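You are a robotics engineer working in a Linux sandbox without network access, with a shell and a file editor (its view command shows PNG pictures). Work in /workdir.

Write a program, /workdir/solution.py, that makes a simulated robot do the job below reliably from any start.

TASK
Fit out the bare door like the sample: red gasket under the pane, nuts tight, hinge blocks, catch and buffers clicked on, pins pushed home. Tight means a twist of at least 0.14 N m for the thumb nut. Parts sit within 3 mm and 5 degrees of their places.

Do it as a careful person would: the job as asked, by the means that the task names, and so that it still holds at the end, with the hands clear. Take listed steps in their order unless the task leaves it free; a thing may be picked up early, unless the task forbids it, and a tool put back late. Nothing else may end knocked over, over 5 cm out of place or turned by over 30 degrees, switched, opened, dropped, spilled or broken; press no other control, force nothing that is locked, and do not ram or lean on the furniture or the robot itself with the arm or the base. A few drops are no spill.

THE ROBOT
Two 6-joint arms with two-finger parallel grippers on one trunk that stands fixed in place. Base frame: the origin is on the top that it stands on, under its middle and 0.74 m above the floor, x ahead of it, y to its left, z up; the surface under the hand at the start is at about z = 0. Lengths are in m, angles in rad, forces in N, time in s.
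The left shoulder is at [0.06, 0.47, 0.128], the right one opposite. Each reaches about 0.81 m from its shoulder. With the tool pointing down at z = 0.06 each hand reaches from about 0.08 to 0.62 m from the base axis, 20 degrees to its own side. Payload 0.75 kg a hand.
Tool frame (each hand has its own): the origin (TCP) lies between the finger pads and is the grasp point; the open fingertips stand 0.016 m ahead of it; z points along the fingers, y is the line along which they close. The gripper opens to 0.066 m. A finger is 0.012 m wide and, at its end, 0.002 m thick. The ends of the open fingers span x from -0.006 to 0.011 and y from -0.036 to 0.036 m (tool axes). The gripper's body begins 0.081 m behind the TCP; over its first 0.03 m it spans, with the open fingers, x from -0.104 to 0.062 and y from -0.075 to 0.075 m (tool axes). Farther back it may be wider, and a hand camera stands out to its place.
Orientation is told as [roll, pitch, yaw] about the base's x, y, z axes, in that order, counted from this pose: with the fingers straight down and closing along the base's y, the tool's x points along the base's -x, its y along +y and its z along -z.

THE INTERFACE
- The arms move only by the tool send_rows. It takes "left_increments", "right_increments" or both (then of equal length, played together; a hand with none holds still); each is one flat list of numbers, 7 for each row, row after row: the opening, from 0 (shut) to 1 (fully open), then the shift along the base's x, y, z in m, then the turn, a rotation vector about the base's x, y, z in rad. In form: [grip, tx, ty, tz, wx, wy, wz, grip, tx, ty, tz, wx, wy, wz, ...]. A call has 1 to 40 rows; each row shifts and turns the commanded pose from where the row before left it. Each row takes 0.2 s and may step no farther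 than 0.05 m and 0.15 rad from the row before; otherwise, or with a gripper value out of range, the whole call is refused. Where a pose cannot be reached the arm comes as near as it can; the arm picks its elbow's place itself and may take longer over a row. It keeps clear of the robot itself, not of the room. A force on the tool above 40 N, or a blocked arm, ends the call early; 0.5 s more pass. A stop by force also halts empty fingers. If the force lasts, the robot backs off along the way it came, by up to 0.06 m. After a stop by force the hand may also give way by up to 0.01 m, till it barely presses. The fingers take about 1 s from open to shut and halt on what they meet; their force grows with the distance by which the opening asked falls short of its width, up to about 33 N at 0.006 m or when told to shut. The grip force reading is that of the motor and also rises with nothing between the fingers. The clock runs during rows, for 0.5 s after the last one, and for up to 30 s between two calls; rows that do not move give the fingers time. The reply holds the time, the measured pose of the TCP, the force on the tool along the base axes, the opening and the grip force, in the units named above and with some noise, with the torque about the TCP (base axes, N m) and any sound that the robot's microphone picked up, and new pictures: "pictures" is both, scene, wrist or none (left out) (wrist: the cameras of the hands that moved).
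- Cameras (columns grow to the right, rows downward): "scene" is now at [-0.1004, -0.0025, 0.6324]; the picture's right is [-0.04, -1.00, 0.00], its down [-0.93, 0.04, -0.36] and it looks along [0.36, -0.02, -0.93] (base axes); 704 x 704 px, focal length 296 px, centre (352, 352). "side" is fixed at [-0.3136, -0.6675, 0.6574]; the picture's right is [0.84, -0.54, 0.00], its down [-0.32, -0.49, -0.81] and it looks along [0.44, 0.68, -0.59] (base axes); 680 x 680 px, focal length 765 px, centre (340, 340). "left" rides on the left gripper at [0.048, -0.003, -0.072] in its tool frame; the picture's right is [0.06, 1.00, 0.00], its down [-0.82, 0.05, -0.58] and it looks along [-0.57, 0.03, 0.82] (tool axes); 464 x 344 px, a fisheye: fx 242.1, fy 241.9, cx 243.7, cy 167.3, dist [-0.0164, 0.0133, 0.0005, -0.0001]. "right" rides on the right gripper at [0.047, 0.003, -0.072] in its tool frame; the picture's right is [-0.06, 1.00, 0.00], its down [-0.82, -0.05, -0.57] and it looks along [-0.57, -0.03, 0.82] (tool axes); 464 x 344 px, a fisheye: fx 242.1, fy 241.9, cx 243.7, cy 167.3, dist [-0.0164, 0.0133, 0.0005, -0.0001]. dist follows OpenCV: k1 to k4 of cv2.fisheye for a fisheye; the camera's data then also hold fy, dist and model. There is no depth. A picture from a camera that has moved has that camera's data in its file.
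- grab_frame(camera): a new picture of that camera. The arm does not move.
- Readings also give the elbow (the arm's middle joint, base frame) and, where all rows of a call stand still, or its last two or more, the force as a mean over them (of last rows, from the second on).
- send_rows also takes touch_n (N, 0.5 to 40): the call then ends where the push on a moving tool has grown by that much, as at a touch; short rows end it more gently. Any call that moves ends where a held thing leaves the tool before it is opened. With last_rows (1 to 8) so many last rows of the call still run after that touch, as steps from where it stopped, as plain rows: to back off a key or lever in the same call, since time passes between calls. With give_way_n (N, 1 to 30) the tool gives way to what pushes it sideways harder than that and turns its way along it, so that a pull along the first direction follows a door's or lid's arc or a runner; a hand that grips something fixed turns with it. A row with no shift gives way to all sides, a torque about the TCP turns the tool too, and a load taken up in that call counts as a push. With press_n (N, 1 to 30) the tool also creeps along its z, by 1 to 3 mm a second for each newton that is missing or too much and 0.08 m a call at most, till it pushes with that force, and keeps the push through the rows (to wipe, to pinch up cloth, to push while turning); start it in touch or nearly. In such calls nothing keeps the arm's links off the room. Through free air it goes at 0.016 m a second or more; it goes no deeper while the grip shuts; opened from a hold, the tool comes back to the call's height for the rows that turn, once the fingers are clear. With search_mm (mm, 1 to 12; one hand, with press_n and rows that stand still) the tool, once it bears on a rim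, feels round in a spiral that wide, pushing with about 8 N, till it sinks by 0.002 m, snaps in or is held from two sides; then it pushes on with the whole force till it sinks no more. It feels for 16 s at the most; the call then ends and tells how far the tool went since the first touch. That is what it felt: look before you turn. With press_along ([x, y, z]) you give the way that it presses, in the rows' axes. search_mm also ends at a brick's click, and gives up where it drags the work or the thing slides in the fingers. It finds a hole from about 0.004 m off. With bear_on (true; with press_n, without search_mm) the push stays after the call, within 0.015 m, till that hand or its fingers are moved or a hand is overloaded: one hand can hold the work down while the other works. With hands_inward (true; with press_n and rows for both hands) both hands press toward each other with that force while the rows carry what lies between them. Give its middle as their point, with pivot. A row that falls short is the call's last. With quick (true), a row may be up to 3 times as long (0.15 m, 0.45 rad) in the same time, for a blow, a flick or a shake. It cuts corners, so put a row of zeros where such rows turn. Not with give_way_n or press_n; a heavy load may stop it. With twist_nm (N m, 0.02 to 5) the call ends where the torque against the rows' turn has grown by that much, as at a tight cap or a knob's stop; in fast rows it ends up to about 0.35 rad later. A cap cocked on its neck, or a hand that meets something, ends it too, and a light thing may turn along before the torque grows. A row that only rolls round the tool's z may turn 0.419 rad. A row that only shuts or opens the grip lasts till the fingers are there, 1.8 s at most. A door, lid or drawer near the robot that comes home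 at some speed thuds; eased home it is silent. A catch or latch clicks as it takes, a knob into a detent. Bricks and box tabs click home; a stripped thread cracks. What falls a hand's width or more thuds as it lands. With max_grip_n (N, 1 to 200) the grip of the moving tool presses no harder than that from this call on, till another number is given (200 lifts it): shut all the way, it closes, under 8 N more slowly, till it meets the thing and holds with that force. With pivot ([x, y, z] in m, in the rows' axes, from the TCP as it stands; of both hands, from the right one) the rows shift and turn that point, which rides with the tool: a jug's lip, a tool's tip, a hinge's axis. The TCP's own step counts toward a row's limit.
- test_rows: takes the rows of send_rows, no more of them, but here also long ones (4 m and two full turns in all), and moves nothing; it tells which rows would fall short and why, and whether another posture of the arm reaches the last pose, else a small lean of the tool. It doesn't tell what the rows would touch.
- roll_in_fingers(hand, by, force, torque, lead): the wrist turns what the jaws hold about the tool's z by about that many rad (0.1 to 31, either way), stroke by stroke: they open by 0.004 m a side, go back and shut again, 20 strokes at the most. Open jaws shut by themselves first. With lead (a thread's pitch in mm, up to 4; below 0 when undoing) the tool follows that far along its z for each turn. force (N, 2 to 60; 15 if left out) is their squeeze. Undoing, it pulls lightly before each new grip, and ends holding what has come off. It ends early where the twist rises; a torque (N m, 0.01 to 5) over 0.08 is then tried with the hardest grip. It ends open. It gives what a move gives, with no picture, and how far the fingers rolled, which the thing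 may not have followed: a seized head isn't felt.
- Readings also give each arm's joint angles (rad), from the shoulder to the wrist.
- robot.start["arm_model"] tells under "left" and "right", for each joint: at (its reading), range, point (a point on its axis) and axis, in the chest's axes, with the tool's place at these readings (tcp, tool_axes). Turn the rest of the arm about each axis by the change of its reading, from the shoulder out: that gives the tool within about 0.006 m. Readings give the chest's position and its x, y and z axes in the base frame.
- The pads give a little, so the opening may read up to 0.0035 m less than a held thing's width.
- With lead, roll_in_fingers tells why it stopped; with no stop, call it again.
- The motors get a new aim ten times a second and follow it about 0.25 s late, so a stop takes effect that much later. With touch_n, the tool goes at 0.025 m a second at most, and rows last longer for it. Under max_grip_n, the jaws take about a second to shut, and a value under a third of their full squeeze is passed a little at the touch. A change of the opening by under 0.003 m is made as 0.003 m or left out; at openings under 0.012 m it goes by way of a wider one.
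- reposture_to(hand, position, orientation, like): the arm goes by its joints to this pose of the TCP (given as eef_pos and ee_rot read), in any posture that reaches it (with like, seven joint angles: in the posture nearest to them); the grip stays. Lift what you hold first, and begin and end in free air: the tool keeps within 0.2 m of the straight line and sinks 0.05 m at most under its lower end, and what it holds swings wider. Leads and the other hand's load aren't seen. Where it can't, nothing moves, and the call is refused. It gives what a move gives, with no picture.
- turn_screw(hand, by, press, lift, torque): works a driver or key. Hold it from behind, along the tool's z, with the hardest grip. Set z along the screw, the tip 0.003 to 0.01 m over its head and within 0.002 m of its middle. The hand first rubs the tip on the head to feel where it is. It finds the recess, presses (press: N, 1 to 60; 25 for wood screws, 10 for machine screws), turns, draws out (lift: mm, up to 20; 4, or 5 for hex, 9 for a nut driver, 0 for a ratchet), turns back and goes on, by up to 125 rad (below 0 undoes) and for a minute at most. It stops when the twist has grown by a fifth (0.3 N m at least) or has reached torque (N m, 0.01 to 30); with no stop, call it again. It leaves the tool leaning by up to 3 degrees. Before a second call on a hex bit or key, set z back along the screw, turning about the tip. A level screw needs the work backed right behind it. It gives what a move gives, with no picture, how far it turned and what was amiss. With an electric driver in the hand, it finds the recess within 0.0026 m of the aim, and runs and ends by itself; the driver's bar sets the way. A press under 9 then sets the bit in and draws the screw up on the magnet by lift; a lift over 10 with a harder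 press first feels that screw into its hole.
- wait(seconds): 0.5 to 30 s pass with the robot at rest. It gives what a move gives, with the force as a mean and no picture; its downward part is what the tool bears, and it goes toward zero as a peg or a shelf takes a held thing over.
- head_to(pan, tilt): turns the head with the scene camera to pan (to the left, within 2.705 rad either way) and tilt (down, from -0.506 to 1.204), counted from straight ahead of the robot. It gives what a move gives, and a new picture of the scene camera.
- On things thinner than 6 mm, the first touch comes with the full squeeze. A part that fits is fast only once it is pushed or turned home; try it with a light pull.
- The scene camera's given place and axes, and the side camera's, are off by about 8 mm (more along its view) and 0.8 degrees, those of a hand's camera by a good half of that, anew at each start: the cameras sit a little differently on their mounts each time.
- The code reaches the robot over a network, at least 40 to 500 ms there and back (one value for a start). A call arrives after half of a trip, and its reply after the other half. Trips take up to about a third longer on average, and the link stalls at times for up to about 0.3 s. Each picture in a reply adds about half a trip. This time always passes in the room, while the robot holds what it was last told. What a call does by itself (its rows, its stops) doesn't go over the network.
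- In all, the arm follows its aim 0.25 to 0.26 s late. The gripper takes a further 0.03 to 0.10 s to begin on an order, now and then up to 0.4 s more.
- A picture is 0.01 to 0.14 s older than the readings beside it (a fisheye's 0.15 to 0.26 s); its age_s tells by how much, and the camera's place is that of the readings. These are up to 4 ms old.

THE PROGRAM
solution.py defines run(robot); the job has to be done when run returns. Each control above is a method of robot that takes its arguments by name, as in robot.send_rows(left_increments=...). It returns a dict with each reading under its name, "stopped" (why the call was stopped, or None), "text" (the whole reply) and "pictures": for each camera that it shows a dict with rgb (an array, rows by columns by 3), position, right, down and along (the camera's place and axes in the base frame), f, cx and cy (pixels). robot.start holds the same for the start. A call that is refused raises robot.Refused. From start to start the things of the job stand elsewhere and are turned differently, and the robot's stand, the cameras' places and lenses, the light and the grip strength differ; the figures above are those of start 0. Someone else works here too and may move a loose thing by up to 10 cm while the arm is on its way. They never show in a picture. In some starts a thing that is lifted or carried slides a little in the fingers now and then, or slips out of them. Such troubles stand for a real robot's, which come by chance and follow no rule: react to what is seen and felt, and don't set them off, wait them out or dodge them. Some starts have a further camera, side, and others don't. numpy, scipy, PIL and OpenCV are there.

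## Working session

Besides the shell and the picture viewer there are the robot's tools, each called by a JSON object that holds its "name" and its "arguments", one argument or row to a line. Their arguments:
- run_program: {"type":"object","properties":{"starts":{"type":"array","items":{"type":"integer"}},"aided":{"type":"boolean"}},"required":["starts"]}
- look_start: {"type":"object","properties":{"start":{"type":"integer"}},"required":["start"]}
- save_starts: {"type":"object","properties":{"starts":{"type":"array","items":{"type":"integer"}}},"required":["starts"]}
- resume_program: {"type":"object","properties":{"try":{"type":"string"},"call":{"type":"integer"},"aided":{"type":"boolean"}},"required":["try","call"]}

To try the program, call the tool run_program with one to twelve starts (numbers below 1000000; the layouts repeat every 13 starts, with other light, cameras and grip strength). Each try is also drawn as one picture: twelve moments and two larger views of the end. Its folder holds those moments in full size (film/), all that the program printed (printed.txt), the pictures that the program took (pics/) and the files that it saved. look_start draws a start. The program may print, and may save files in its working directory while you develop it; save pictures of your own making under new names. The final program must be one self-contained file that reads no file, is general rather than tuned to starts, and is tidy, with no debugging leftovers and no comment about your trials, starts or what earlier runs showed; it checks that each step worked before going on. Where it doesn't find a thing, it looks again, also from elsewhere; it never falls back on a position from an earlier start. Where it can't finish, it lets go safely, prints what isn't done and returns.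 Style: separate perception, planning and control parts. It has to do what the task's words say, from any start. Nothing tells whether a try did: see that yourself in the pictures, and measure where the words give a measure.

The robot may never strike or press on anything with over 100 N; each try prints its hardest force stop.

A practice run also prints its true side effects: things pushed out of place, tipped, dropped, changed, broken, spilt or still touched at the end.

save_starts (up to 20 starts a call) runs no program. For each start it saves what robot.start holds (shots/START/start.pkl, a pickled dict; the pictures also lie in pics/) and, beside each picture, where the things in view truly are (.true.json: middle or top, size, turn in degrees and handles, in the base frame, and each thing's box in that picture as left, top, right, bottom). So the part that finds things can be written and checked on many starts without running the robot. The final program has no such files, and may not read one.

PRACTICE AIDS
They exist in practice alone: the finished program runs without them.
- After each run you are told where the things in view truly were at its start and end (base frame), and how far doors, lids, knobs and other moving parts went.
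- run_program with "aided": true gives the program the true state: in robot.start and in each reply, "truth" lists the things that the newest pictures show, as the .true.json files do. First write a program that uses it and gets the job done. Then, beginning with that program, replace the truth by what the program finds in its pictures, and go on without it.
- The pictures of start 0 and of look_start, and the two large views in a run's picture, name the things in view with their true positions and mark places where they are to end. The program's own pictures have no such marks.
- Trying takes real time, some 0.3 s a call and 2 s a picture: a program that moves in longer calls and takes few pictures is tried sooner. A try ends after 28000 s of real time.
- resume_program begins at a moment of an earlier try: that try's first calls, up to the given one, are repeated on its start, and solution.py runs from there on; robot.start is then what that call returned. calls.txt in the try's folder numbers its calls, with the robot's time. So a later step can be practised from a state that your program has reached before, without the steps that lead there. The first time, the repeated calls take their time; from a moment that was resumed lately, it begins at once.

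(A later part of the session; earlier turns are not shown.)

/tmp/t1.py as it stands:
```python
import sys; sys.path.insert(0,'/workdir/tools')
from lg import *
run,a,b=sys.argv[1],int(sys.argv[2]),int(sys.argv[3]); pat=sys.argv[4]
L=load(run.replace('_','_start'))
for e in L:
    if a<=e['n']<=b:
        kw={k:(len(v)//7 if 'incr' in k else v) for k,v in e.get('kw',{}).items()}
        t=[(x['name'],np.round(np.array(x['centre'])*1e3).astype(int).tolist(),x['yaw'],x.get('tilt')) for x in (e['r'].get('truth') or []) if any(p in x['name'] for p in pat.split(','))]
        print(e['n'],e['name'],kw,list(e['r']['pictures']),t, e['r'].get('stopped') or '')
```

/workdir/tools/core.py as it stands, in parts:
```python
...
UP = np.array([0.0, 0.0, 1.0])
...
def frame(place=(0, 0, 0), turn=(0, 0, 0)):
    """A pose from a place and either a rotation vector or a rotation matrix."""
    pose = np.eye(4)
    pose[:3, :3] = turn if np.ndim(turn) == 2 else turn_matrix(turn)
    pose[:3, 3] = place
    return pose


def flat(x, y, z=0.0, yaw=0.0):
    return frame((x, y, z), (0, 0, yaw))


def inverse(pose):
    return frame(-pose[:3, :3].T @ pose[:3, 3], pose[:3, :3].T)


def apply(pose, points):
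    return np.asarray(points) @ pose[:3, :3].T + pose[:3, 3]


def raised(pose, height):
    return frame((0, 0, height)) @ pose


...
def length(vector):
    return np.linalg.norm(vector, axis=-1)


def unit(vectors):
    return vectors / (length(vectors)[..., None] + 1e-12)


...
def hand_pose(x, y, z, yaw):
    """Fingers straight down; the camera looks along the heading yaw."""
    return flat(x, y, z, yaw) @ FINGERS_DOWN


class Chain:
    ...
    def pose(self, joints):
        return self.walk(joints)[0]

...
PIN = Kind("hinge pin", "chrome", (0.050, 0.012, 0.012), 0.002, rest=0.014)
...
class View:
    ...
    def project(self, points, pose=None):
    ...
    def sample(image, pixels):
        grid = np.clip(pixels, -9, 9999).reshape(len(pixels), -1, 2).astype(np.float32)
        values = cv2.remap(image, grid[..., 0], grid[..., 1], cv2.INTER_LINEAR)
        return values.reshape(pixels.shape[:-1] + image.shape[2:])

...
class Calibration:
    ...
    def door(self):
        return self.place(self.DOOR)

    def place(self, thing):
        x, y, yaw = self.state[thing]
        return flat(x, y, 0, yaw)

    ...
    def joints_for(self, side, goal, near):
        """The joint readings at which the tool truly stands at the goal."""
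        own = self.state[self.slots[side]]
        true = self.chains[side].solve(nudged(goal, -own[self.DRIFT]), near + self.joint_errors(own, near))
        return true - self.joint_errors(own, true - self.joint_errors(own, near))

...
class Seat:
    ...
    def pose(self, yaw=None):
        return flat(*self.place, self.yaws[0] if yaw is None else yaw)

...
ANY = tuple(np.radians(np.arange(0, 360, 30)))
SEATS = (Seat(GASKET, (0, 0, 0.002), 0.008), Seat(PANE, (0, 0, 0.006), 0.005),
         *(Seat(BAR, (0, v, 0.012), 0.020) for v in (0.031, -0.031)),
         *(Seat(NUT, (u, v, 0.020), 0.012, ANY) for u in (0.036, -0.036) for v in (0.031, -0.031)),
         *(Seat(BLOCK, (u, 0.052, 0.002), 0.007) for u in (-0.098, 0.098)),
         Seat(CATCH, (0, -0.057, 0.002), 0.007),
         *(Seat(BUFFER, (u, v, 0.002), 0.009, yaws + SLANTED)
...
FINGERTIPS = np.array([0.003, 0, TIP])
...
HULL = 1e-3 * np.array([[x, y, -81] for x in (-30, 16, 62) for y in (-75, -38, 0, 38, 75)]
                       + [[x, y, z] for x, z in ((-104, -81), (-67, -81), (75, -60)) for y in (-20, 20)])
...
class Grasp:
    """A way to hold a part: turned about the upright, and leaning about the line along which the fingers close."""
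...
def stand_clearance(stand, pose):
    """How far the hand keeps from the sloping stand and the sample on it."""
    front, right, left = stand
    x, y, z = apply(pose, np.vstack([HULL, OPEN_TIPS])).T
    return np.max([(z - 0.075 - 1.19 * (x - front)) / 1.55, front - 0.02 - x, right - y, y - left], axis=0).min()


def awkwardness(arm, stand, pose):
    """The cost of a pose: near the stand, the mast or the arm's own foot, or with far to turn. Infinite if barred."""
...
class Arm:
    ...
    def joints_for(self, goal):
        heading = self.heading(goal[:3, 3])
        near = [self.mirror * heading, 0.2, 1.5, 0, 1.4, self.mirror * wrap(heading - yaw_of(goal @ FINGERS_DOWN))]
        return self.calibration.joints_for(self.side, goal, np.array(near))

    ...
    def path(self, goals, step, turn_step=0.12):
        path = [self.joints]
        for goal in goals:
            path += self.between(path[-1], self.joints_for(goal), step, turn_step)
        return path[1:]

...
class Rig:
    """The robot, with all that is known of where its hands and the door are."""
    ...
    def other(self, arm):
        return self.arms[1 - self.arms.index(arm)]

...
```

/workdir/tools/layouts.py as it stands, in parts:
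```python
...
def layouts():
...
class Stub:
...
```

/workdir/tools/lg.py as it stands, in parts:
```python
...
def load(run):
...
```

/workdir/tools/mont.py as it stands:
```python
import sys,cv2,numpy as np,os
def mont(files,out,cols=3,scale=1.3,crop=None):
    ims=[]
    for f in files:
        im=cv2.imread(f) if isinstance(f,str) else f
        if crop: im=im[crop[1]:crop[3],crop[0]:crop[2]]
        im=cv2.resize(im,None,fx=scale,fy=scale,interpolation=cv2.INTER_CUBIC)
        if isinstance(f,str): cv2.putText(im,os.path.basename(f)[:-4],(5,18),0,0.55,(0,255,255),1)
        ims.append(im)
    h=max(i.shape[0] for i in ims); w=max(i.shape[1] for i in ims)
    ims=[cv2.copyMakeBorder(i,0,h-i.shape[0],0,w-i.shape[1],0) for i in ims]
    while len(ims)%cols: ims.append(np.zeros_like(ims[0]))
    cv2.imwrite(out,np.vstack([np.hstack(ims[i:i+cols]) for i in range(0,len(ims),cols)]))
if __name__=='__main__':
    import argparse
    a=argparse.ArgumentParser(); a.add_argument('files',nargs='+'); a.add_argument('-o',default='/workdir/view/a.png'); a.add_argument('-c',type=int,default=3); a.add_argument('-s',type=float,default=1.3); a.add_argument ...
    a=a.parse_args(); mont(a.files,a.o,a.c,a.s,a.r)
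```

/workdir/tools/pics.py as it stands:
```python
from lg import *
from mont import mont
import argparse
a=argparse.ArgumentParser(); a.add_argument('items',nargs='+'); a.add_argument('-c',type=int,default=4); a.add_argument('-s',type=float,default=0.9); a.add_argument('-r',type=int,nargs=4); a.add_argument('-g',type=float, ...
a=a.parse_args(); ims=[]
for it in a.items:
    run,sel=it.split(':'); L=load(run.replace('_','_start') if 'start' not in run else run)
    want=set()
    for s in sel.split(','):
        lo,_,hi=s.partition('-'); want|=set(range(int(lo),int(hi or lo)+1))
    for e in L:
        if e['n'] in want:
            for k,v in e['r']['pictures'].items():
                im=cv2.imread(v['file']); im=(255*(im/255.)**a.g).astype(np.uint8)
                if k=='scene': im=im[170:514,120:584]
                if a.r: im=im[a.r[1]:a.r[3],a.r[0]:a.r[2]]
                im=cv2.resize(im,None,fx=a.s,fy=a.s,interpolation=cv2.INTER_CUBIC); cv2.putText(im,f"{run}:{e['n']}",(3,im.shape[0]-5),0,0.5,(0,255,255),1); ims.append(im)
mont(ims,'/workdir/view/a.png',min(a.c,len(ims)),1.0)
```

```bash
cd /workdir && for s in 41 43 48 51; do echo == $s; awk '/TAKE.*hinge pin/{f=1} f' runs/016_start$s/notes.txt | grep -i "heard\|snap\|click" | cut -c1-200; done; grep -i -m3 "heard\|snap" runs/016_start41/notes.txt | cut -c1-200; awk '/PLACE.*hinge pin at \(80/{f=1} f' runs/017_start48/notes.txt | grep -v "dip\|held " | tail -n +1 | head -120 | cut -c1-170 | tail -75
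```

```text
== 41
== 43
== 48
== 51
[500 939s]   > send_rows  heard: snap
[521 974s]   > send_rows  heard: snap
[541 1006s]   > send_rows  heard: snap
[345 588s]   search door 0.40 [  6.0 -20.0   0.0   0.0   0.0   0.0]
[345 588s]   door ok sur 0 share 1.00 27/27 121/121 [ 1.0  2.3  0.0  0.4 -0.1 -1.9]
[345 588s]   SEATED shortfall 28.0
[347 594s]   door ok sur 0 share 0.79 2/15 26/26 22/22 [-0.6  0.1  0.0  0.0  0.5  1.2]
[347 594s]   lack [ 33.3  -0.6 -17.7   6.1   0.1  -9.1] F [-0.2  1.8  2.7]
[349 596s]   behind [ 1.3  1.4  1.4  9.7 -3.6 -2.5] F [-1.2 -3.9  0.9]
[351 599s]   door REJECTED NONE [ 0.0  0.0  0.0  0.0  0.0  0.0]
[351 599s]   search door 0.19 [-12.0  36.0   0.0   0.0   0.0  34.9]
[351 599s]   door REJECTED NONE [ 0.0  0.0  0.0  0.0  0.0  0.0]
[353 602s]   door ok sur 2 share 0.87 4/16 34/34 42/42 [ 1.8 -1.8  0.1 -0.4 -1.0 12.2]
[355 607s]   door ok sur 0 share 0.82 0/24 113/113 [ 0.2  0.4  0.0  0.0  0.1 -2.9]
[355 607s]   SEATED shortfall 11.5
[355 607s] TROUBLE it does not go home
[357 610s]   door REJECTED sur 1 share 0.76 0/25 2/9 118/124 [ 0.0  0.0  0.0  0.0  0.0  0.0]
[357 610s]   search door 0.47 [  6.0 -14.0   0.0   0.0   0.0   0.0]
[357 610s]   door ok sur 2 share 0.95 27/27 5/14 124/124 [-3.9  2.8 -0.0  0.0  0.2  0.6]
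[359 612s]   door ok sur 0 share 1.00 25/25 112/112 [-0.1  0.0  0.0  0.3 -0.1  0.1]
[359 612s]   SEATED shortfall 28.0
[361 617s]   door ok sur 0 share 0.84 4/15 27/27 26/26 [-0.5  0.1  0.0  0.1  0.7 -0.3]
[361 617s]   lack [ 34.2   1.7 -21.2  15.9   1.4   3.2] F [ 1.1  0.4  2.0]
[363 620s]   behind [ 0.2  1.9  0.1  2.8 -1.6  0.3] F [ 0.7 -0.7  1.9]
[365 623s]   door REJECTED NONE [ 0.0  0.0  0.0  0.0  0.0  0.0]
[365 623s]   search door 0.21 [-12.0  34.0   0.0   0.0   0.0  34.9]
[365 623s]   door REJECTED NONE [ 0.0  0.0  0.0  0.0  0.0  0.0]
[367 626s]   door ok sur 4 share 0.85 2/16 34/34 42/42 [ 4.4 -1.9 -0.0 -0.1 -1.8 13.5]
[369 631s]   door REJECTED sur 50 share 0.96 29/29 22/32 121/121 88/88 [ 0.0  0.0  0.0  0.0  0.0  0.0]
[369 631s]   search door 0.73 [  0.0 -16.0   0.0   0.0   0.0   0.0]
[369 631s]   door ok sur 2 share 0.96 29/29 22/33 121/121 88/89 [-4.5 -2.4 -0.1 -0.5 -0.4 -2.6]
[369 631s]   SEATED shortfall 27.0
[371 636s]   door ok sur 0 share 0.78 2/16 26/26 23/23 [ 0.1  0.4  0.0 -0.1  0.3 -0.6]
[371 636s]   lack [ 30.9  -0.9 -18.8  -0.6   6.9   5.5] F [ 1.5  1.6  2.5]
[373 639s]   behind [ 0.9  0.6  0.3  3.0 -6.0 -0.9] F [ 1.0  1.3  2.2]
[375 642s]   door REJECTED NONE [ 0.0  0.0  0.0  0.0  0.0  0.0]
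[375 642s]   search door 0.21 [-12.0  34.0   0.0   0.0   0.0  34.9]
[375 642s]   door REJECTED NONE [ 0.0  0.0  0.0  0.0  0.0  0.0]
[377 645s]   door ok sur 1 share 0.83 0/15 33/33 42/42 [-0.8 -2.1  0.1 -0.2 -1.0 12.6]
[379 650s]   door REJECTED sur 0 share 0.82 0/25 113/113 [ 0.0  0.0  0.0  0.0  0.0  0.0]
[379 650s]   search door 0.40 [  6.0 -16.0   0.0   0.0   0.0   0.0]
[379 650s]   door ok sur 1 share 0.99 27/27 119/120 [ 0.5  3.1  0.0  0.0 -0.0 -0.6]
[379 650s]   SEATED shortfall 27.0
[381 655s]   door ok sur 0 share 0.82 4/16 26/26 23/23 [-0.2 -0.1 -0.0  0.1  0.5 -0.4]
[381 655s]   lack [ 30.8   0.8 -17.9   3.9   3.6  -1.3] F [ 0.6 -1.6  1.5]
[383 658s]   behind [ 1.2  1.3  2.3  3.3 -3.6 -6.8] F [-0.5 -3.5  0.8]
[385 661s]   door REJECTED NONE [ 0.0  0.0  0.0  0.0  0.0  0.0]
[385 661s]   search door 0.22 [-12.0  34.0   0.0   0.0   0.0  34.9]
[385 661s]   door REJECTED NONE [ 0.0  0.0  0.0  0.0  0.0  0.0]
[387 664s]   door ok sur 3 share 0.85 3/16 33/34 42/42 [ 3.1 -1.9  0.2 -0.5 -1.9 12.1]
[389 669s]   door REJECTED sur 0 share 0.82 0/25 113/113 [ 0.0  0.0  0.0  0.0  0.0  0.0]
[389 669s]   search door 0.41 [  6.0 -20.0   0.0   0.0   0.0   0.0]
[389 669s]   door ok sur 1 share 1.00 28/28 122/122 [ 0.5  2.5  0.0 -0.2  0.1 -1.9]
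[389 669s]   SEATED shortfall 27.0
[389 669s] TROUBLE it does not go home
[391 672s]   door ok sur 0 share 0.95 28/28 6/15 124/124 [ 0.3 -0.1 -0.1  0.1 -0.2  0.5]
[393 674s]   door ok sur 0 share 1.00 24/24 112/112 [-0.5 -0.2  0.0  0.2 -0.1 -0.1]
[393 674s]   SEATED shortfall 26.5
[395 679s]   door ok sur 0 share 0.86 5/15 28/28 27/27 [-0.2 -0.1  0.1 -0.1  0.3  0.9]
[395 679s]   lack [ 31.8   2.5 -22.4  12.0  -5.1  -3.7] F [ 0.9  0.3  2.5]
[397 682s]   behind [-0.4 -0.3 -0.4 -0.3  0.8 -3.3] F [-0.6  1.0  1.5]
[399 684s]   door REJECTED NONE [ 0.0  0.0  0.0  0.0  0.0  0.0]
[399 684s]   search door 0.21 [-12.0  34.0   0.0   0.0   0.0  34.9]
[399 684s]   door REJECTED NONE [ 0.0  0.0  0.0  0.0  0.0  0.0]
[401 688s]   door ok sur 2 share 0.87 4/16 34/34 42/42 [ 3.0 -1.5  0.1 -0.3 -1.7 12.2]
[403 692s]   door ok sur 0 share 0.82 0/24 112/112 [ 0.1  0.3  0.0  0.0  0.0 -1.4]
[403 692s]   SEATED shortfall 9.5
[405 698s]   door ok sur 6 share 0.67 1/15 26/36 24/25 [  6.9   0.3  -0.4   0.0   2.0 -35.3]
[405 698s]   lack [  6.7   1.4 -19.4   4.0  -4.9  33.6] F [ 0.6  1.5  1.6]
[407 700s]   behind [-0.4 -0.7 -1.0  4.3  6.1  0.2] F [-2.7 -5.5  0.8]
[409 703s]   door REJECTED NONE [ 0.0  0.0  0.0  0.0  0.0  0.0]
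[409 703s]   search door 0.19 [-20.0  12.0   0.0   0.0   0.0 174.5]
[409 703s]   door REJECTED NONE [ 0.0  0.0  0.0  0.0  0.0  0.0]
[411 707s]   door ok sur 23 share 0.83 0/16 34/34 43/43 [-5.0 -3.8  0.2 -0.7 -0.7 88.4]
[413 711s]   door REJECTED sur 0 share 0.73 0/37 0/30 113/117 82/82 [ 0.0  0.0  0.0  0.0  0.0  0.0]
[413 711s]   search door 0.73 [  4.0 -26.0   0.0   0.0   0.0   0.0]
[413 711s]   door ok sur 3 share 0.96 30/30 23/34 124/124 90/90 [-5.8 -1.1 -0.1 -0.8  0.0  1.6]
[413 711s]   SEATED shortfall 27.0
```

```bash
cd /workdir && ./py tools/pics.py 017_48:347,351,355,359,403,413 -s 0.9 -c 3 && ./py /tmp/t1.py 017_48 345 360 "bare housing door,hinge pin" | cut -c1-200
```

```text
345 send_rows {'right_increments': 17, 'pictures': 'wrist'} ['right'] [('bare housing door', [194, 36, 16], -81.0, 0), ('hinge pin', [229, 142, 26], -171.0, 90), ('hinge pin', [256, -26, 25], 170.0, 9
346 send_rows {'right_increments': 16} [] [('bare housing door', [194, 36, 16], -81.0, 0), ('hinge pin', [229, 142, 26], -171.0, 90), ('hinge pin', [256, -26, 25], 170.0, 94)] 
347 send_rows {'right_increments': 3, 'pictures': 'wrist'} ['right'] [('bare housing door', [194, 36, 16], -81.0, 0), ('hinge pin', [229, 142, 26], -171.0, 90), ('hinge pin', [256, -26, 25], 170.0, 94
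348 send_rows {'right_increments': 3} [] [('bare housing door', [194, 36, 16], -81.0, 0), ('hinge pin', [229, 142, 26], -171.0, 90), ('hinge pin', [256, -26, 25], 170.0, 94)] 
349 send_rows {'right_increments': 3} [] [('bare housing door', [194, 36, 16], -81.0, 0), ('hinge pin', [229, 142, 26], -171.0, 90), ('hinge pin', [256, -26, 25], 170.0, 94)] 
350 send_rows {'right_increments': 3} [] [('bare housing door', [194, 36, 16], -81.0, 0), ('hinge pin', [229, 142, 26], -171.0, 90), ('hinge pin', [256, -26, 25], 170.0, 94)] 
351 send_rows {'right_increments': 3, 'pictures': 'wrist'} ['right'] [('bare housing door', [194, 36, 16], -81.0, 0), ('hinge pin', [229, 142, 26], -171.0, 90), ('hinge pin', [256, -26, 25], 170.0, 94
352 send_rows {'right_increments': 5} [] [('bare housing door', [194, 36, 16], -81.0, 0), ('hinge pin', [229, 142, 26], -171.0, 90), ('hinge pin', [256, -26, 25], 170.0, 94)] 
353 send_rows {'right_increments': 5, 'pictures': 'wrist'} ['right'] [('bare housing door', [194, 36, 16], -81.0, 0), ('hinge pin', [229, 142, 26], -171.0, 90), ('hinge pin', [256, -26, 25], 170.0, 94
354 test_rows {'right_increments': 10} [] [('bare housing door', [194, 36, 16], -81.0, 0), ('hinge pin', [229, 142, 26], -171.0, 90), ('hinge pin', [256, -26, 25], 170.0, 94)] 
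355 send_rows {'right_increments': 17, 'pictures': 'wrist'} ['right'] [('bare housing door', [194, 36, 16], -81.0, 0), ('hinge pin', [229, 142, 26], -171.0, 90), ('hinge pin', [256, -26, 25], 170.0, 9
356 send_rows {'right_increments': 3} [] [('bare housing door', [194, 36, 16], -81.0, 0), ('hinge pin', [229, 142, 26], -171.0, 90), ('hinge pin', [256, -26, 25], 170.0, 94)] 
357 send_rows {'right_increments': 3, 'pictures': 'wrist'} ['right'] [('bare housing door', [194, 36, 16], -81.0, 0), ('hinge pin', [229, 142, 26], -171.0, 90), ('hinge pin', [256, -26, 25], 170.0, 94
358 test_rows {'right_increments': 6} [] [('bare housing door', [194, 36, 16], -81.0, 0), ('hinge pin', [229, 142, 26], -171.0, 90), ('hinge pin', [256, -26, 25], 170.0, 94)] 
359 send_rows {'right_increments': 4, 'pictures': 'wrist'} ['right'] [('bare housing door', [194, 36, 16], -81.0, 0), ('hinge pin', [229, 142, 26], -171.0, 90), ('hinge pin', [256, -26, 25], 170.0, 94
360 send_rows {'right_increments': 16} [] [('bare housing door', [194, 36, 16], -81.0, 0), ('hinge pin', [229, 142, 26], -171.0, 90), ('hinge pin', [256, -26, 25], 170.0, 94)] 
```

View /workdir/view/a.png

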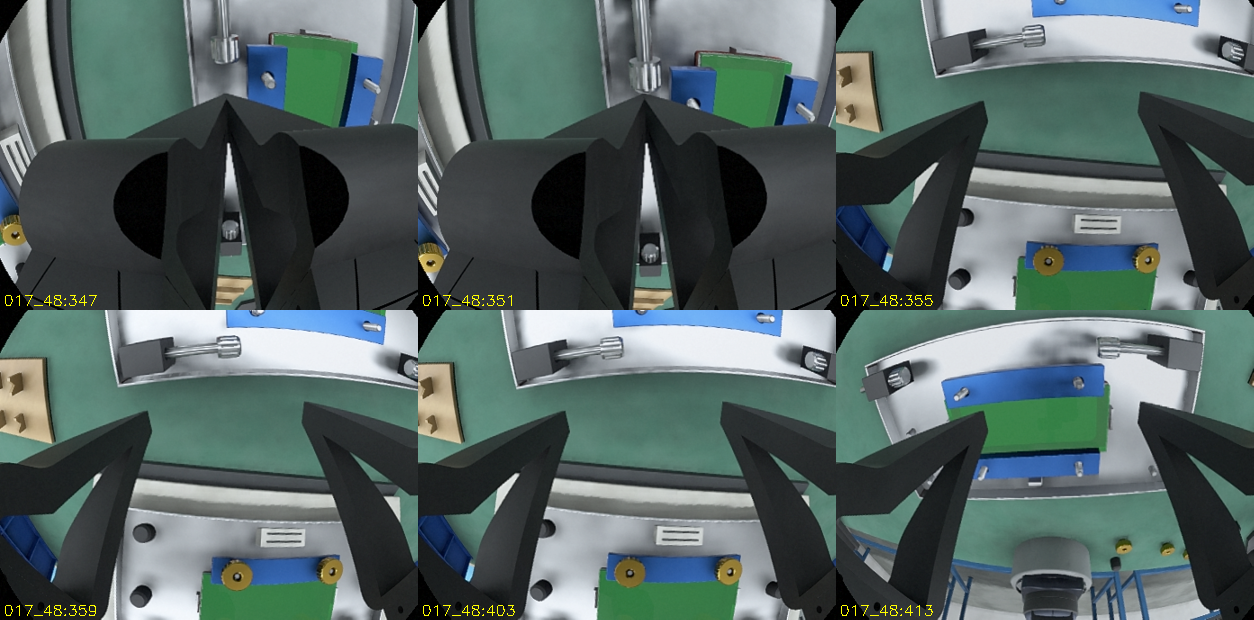

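```bash
cd /workdir && cat tools/pinviews.py; cat /tmp/pv3.py
```

```text
"""collect all pin measure pictures: (run, call, view, door, seat)"""
import sys; sys.path.insert(0,'/workdir/tools')
from lg import *
import re
def collect(runs):
    out=[]
    for run in runs:
        try: txt=open(f'/workdir/runs/{run}/notes.txt').read().split('\n')
        except FileNotFoundError: continue
        hits=[]; seat=None
        for l in txt:
            m=re.match(r'\[(\d+) \d+s\] PLACE (\w+) hinge pin at \((-?80), 52',l)
            if m: side,seat=m.group(2),int(m.group(3))
            m=re.match(r'\[(\d+) \d+s\]   SEATED shortfall (\S+)',l)
            if m and seat: hits.append((int(m.group(1)),side,seat,float(m.group(2))))
        if not hits: continue
        L=load(run); st=start_of(L); idx={e['n']:i for i,e in enumerate(L)}
        for n,side,u,val in hits:
            i=idx[n]; e=L[i]
            if side not in e['r']['pictures']: continue
            C=calib_at(L,i,st); j=joints_of(C.chains[side],e['r'],side)
            v=View(pic(e,side)); v.pose=C.camera(side,j); v.clear=finger_cover(v,C.mount(side),e['r'][side+'_grip_width'])
            tr=[(x['name'],x['centre'],x['yaw']) for x in (e['r'].get('truth') or [])]
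            out.append(dict(run=run,n=n,side=side,u=u,val=val,view=v,door=C.door,truth=tr))
    return out
if __name__=='__main__':
    runs=sorted(os.path.basename(p) for p in glob.glob('/workdir/runs/01[0-9]_start*'))
    D=collect(runs)
    for d in D: d['view'].rgb=d['view'].rgb.astype(np.uint8); d['view'].paints={}
    pickle.dump(D,open('/tmp/pinviews.pkl','wb')); print(len(D))
    for d in D: print(d['run'],d['n'],d['u'],d['val'],end=' | ')
import sys; sys.path.insert(0,'/workdir/tools')
from lg import *
D=pickle.load(open('/tmp/pinviews.pkl','rb'))
for d in D:
    v=d['view']; v.rgb=v.rgb.astype(np.float32)
    home=d['door']@flat(d['u']/1e3,0.052,0.020,np.pi*(d['u']<0))
    s=pin_shortfall(v,home)
    other=pin_shortfall(v,d['door']@flat(-d['u']/1e3,0.052,0.020,np.pi*(d['u']>0))) if d['u']<0 else 0
    print(f"{d['run'][9:]}:{d['n']} {d['val']} ->",'None' if s is None else '%.1f'%(s*1e3), '' if d['u']>0 else ('(N)' if other is None else '(%.0f)'%(other*1e3)),end=' | ')
```

```bash
cd /workdir && ./py tools/pinviews.py > /tmp/pv.out 2>&1; head -c 300 /tmp/pv.out; cat > /tmp/pv4.py <<'EOF'
import sys; sys.path.insert(0,'/workdir/tools')
from lg import *
D=pickle.load(open('/tmp/pinviews.pkl','rb'))
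rows=[]
for d in D:
    if not (d['run']=='017_start48' and d['n'] in (345,355,359,403,413,369) or d['run'] in('017_start47','017_start42','017_start44')): continue
    v=d['view']; v.rgb=v.rgb.astype(np.float32)
    home=d['door']@flat(d['u']/1e3,0.052,0.020,np.pi*(d['u']<0))
    axis, radius, step = home @ frame((0, 0, PIN.size[2] / 2)), PIN.size[2] / 2, 0.0005
    facing = unit(apply(inverse(axis), v.pose[:3, 3]) * [0, 1, 1])
    across = np.arange(-10, 11)[:, None] * step
    arc = across * np.cross(facing, (1, 0, 0)) + np.sqrt(radius ** 2 - across ** 2) * facing
    backs = np.arange(-0.006, 0.046, step)
    grey = v.sample(v.rgb.mean(-1), v.project(apply(axis, arc - backs[:, None, None] * [1, 0, 0])))
    st=np.abs(np.diff(grey, 2, axis=1)).sum(1)
    im=cv2.resize(np.repeat(grey.T[...,None],3,2).astype(np.uint8),None,fx=5,fy=4,interpolation=cv2.INTER_NEAREST)
    pl=np.full((84,520,3),255,np.uint8)
    cv2.polylines(pl,[np.c_[np.arange(len(st))*5,83-st/8].astype(np.int32)],False,(0,0,255))
    cv2.putText(pl,f"{d['run'][9:]}:{d['n']} {d['val']}",(330,14),0,0.5,(0,0,0))
    rows.append(np.hstack([im[:,:520],pl]))
cv2.imwrite('/workdir/view/a.png',np.vstack(rows[:20]))
EOF
./py /tmp/pv4.py
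```

```text
153
012_start26 863 -80 0.1 | 012_start26 904 80 0.0 | 013_start32 1066 -80 -0.0 | 013_start32 1130 80 -0.0 | 016_start41 808 -80 -0.0 | 016_start41 854 80 0.0 | 016_start42 1237 -80 -0.2 | 016_start43 840 -80 -0.5 | 016_start43 906 80 0.1 | 016_start44 774 -80 5.0 | 016_start44 783 -80 5.6 | 016_st
```

View /workdir/view/a.png

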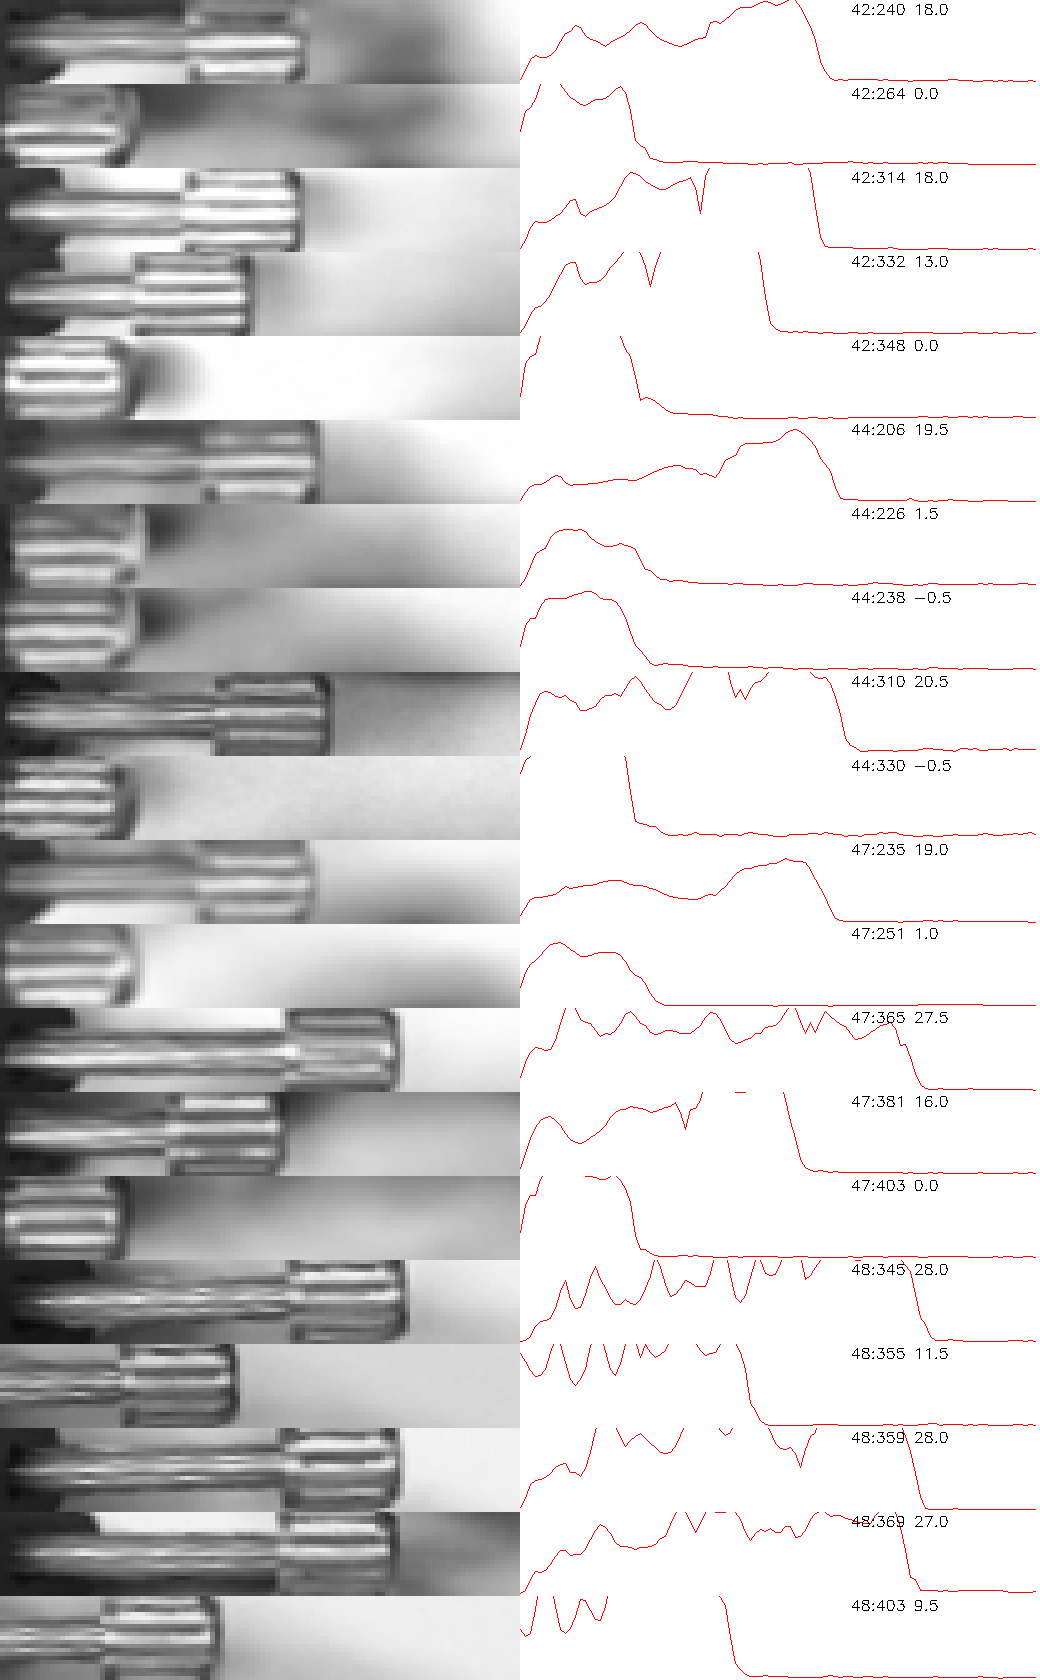

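```bash
cd /workdir && cat > /tmp/h1.py <<'EOF'
import sys; sys.path.insert(0,'/workdir/tools')
from layouts import *
import time
for s,l in layouts().items():
    rig=Rig(Stub(l['start'])); door=l['door']; stand=l['stand']
    if s==0: print(rig.arms[0].chain.limits*10, rig.arms[0].chain.axes)
    for a in rig.arms: a.joints=a.joints_for(a.parking)
    for seat,arm in zip(SEATS[-2:],rig.arms[::-1]):
        helper=rig.other(arm); end=-np.sign(seat.place[0])
        spot=apply(door,(end*0.102,0.052,0.035))
        pusher=door@seat.pose()@flat(-0.06,0)@Grasp(PIN).tool
        pts=np.vstack([apply(raised(pusher,r),HULL) for r in (0,0.025,0.05)])
        res=[]
        for phi in (-0.5,0,0.5,1.0,1.5):
            away=door[:3,:3]@np.array([end*np.cos(phi),-np.sin(phi),0])
            for lean in (0.5,0.65,0.8,0.95):
                for yaw in ANY:
                    pose=frame(spot,lean*np.cross(UP,away))@hand_pose(0,0,0,yaw)@frame(-FINGERTIPS)
                    hull=apply(pose,HULL); apart=length(hull[:,None]-pts).min()
                    aw=awkwardness(helper,stand,pose); j=helper.joints_for(pose)
                    res.append((100*max(0.05-apart,0)+200*max(0.04-hull[:,2].min(),0)+lean+aw+10*max(0.3-j[4],0),phi,lean,np.degrees(yaw),apart*1e3,hull[:,2].min()*1e3,stand_clearance(stand,pose)*1e3,j[3:]))
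        res.sort(key=lambda r:r[0])
        print(s,helper.side,' | '.join('c %.2f phi %.1f lean %.2f yaw %3.0f apart %.0f low %.0f st %.0f %s'%r for r in res[:2]))
EOF
./py /tmp/h1.py
```

```text
[[-30.2 -17.9   0.6 -30.2 -18.0 -30.2]
 [ 30.2  11.9  30.8  30.2  21.7  30.2]] [[ 0.0  0.0  1.0]
 [-0.4  0.9  0.0]
 [-0.4  0.9  0.0]
 [ 0.9  0.4  0.1]
 [-0.4  0.9 -0.0]
 [-0.0 -0.0 -1.0]]
0 right c 1.23 phi 0.0 lean 0.80 yaw   0 apart 47 low 45 st 42 [ 1.6  0.5 -0.7] | c 2.29 phi 0.0 lean 0.80 yaw 330 apart 35 low 44 st 56 [ 1.7  0.5 -0.2]
0 left c 2.86 phi 1.0 lean 0.80 yaw 210 apart 30 low 44 st 61 [-1.5  0.4  0.0] | c 3.00 phi 0.0 lean 0.65 yaw 330 apart 31 low 56 st 18 [ 0.9  0.6 -0.4]
1 right c 1.72 phi 0.5 lean 0.80 yaw 150 apart 41 low 44 st 120 [-1.4  0.5  0.0] | c 1.82 phi -0.5 lean 0.80 yaw   0 apart 40 low 46 st 29 [ 1.5  0.5 -0.2]
1 left c 2.44 phi 0.5 lean 0.80 yaw   0 apart 38 low 44 st 19 [ 1.6  0.5 -0.7] | c 3.39 phi 0.5 lean 0.50 yaw 300 apart 22 low 66 st 26 [ 0.6  0.5 -0.7]
2 right c 2.56 phi 0.5 lean 0.80 yaw   0 apart 38 low 43 st 17 [ 1.6  0.3 -0.6] | c 2.89 phi 0.5 lean 0.65 yaw 150 apart 31 low 57 st 34 [ 0.9  0.3 -2.4]
2 left c 1.71 phi 0.5 lean 0.80 yaw 210 apart 41 low 44 st 137 [-1.6  0.5  0.3] | c 1.78 phi -0.5 lean 0.80 yaw   0 apart 41 low 46 st 47 [ 1.5  0.6 -0.5]
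3 right c 1.75 phi 0.5 lean 0.80 yaw 150 apart 41 low 46 st 102 [-1.5  0.4  0.1] | c 2.14 phi 0.5 lean 0.80 yaw 180 apart 37 low 43 st 102 [-1.5  0.4 -0.4]
3 left c 1.30 phi 0.0 lean 0.80 yaw   0 apart 48 low 45 st 20 [ 1.3  0.8 -0.5] | c 2.09 phi 0.0 lean 0.80 yaw  30 apart 37 low 42 st 49 [ 1.3  0.8  0.0]
4 right c 1.76 phi -0.5 lean 0.80 yaw   0 apart 40 low 44 st 26 [ 1.3  0.7 -0.1] | c 1.90 phi 0.5 lean 0.80 yaw 180 apart 39 low 45 st 125 [-1.7  0.4 -0.2]
4 left c 1.06 phi 0.0 lean 0.80 yaw   0 apart 51 low 46 st 22 [ 1.4  0.6 -0.5] | c 1.91 phi 0.0 lean 0.80 yaw 330 apart 47 low 37 st 48 [ 1.4  0.6 -1.0]
5 right c 1.59 phi -0.5 lean 0.80 yaw   0 apart 43 low 44 st 45 [ 1.4  0.7 -0.3] | c 1.65 phi 0.5 lean 0.80 yaw 150 apart 42 low 45 st 130 [-1.8  0.4  0.5]
5 left c 1.73 phi 0.0 lean 0.80 yaw 330 apart 45 low 38 st 29 [ 1.3  0.6 -0.7] | c 1.95 phi 0.0 lean 0.80 yaw 300 apart 51 low 35 st 30 [ 1.3  0.6 -1.2]
6 right c 1.78 phi 0.5 lean 0.80 yaw 150 apart 40 low 44 st 119 [-1.4  0.6  0.1] | c 1.90 phi -0.5 lean 0.80 yaw   0 apart 39 low 46 st 30 [ 1.5  0.5 -0.3]
6 left c 2.94 phi 0.5 lean 0.80 yaw   0 apart 39 low 44 st 10 [ 1.5  0.5 -0.6] | c 3.55 phi 0.5 lean 0.50 yaw 300 apart 23 low 66 st 21 [ 0.6  0.5 -0.7]
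7 right c 2.76 phi 1.0 lean 0.80 yaw 150 apart 30 low 44 st 42 [-1.5  0.3 -0.0] | c 3.22 phi 1.0 lean 0.80 yaw 120 apart 27 low 40 st 29 [-1.5  0.3  0.5]
7 left c 1.43 phi 0.0 lean 0.80 yaw   0 apart 45 low 42 st 40 [ 1.7  0.4 -0.8] | c 1.99 phi 0.0 lean 0.80 yaw  30 apart 39 low 44 st 51 [ 1.8  0.4 -0.3]
8 right c 1.03 phi 0.0 lean 0.80 yaw 150 apart 50 low 48 st 116 [-1.9  0.3  0.6] | c 1.97 phi -0.5 lean 0.80 yaw 330 apart 38 low 44 st 56 [ 1.9  0.3 -0.2]
8 left c 3.58 phi 0.5 lean 0.80 yaw  30 apart 31 low 45 st 10 [ 1.3  0.6  0.2] | c 3.75 phi 0.5 lean 0.80 yaw 300 apart 41 low 37 st 4 [ 1.3  0.6 -1.4]
9 right c 1.96 phi 0.0 lean 0.80 yaw   0 apart 51 low 46 st 6 [ 1.3  0.6 -0.3] | c 1.99 phi 0.0 lean 0.80 yaw 330 apart 39 low 44 st 34 [ 1.3  0.6  0.3]
9 left c 1.33 phi 0.0 lean 0.80 yaw   0 apart 46 low 43 st 38 [ 1.8  0.4 -0.8] | c 2.20 phi 0.0 lean 0.80 yaw  30 apart 36 low 44 st 33 [ 1.8  0.4 -0.3]
10 right c 1.90 phi 0.5 lean 0.80 yaw 150 apart 39 low 44 st 140 [-1.3  0.6  0.1] | c 1.94 phi -0.5 lean 0.80 yaw 330 apart 39 low 45 st 57 [ 1.7  0.4  0.1]
10 left c 2.86 phi 0.5 lean 0.65 yaw 300 apart 29 low 51 st 27 [ 1.0  0.5 -1.1] | c 3.04 phi 0.5 lean 0.80 yaw 300 apart 43 low 35 st 19 [ 1.5  0.5 -1.6]
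11 right c 2.23 phi 0.0 lean 0.80 yaw  30 apart 45 low 41 st 11 [ 1.2  0.7 -0.6] | c 2.76 phi 0.5 lean 0.80 yaw   0 apart 38 low 41 st 34 [ 1.8  0.2 -0.6]
11 left c 1.54 phi -0.5 lean 0.80 yaw   0 apart 43 low 45 st 40 [ 1.4  0.6 -0.4] | c 1.55 phi 0.5 lean 0.80 yaw 210 apart 43 low 44 st 139 [-1.7  0.5  0.4]
12 right c 1.08 phi 0.0 lean 0.80 yaw   0 apart 48 low 46 st 31 [ 1.6  0.4 -0.5] | c 2.35 phi 0.0 lean 0.80 yaw 330 apart 35 low 44 st 42 [ 1.6  0.4  0.0]
12 left c 1.46 phi 0.0 lean 0.80 yaw   0 apart 50 low 47 st 15 [ 1.4  0.6 -0.5] | c 2.17 phi 0.0 lean 0.80 yaw 330 apart 46 low 36 st 27 [ 1.4  0.6 -1.0]
```

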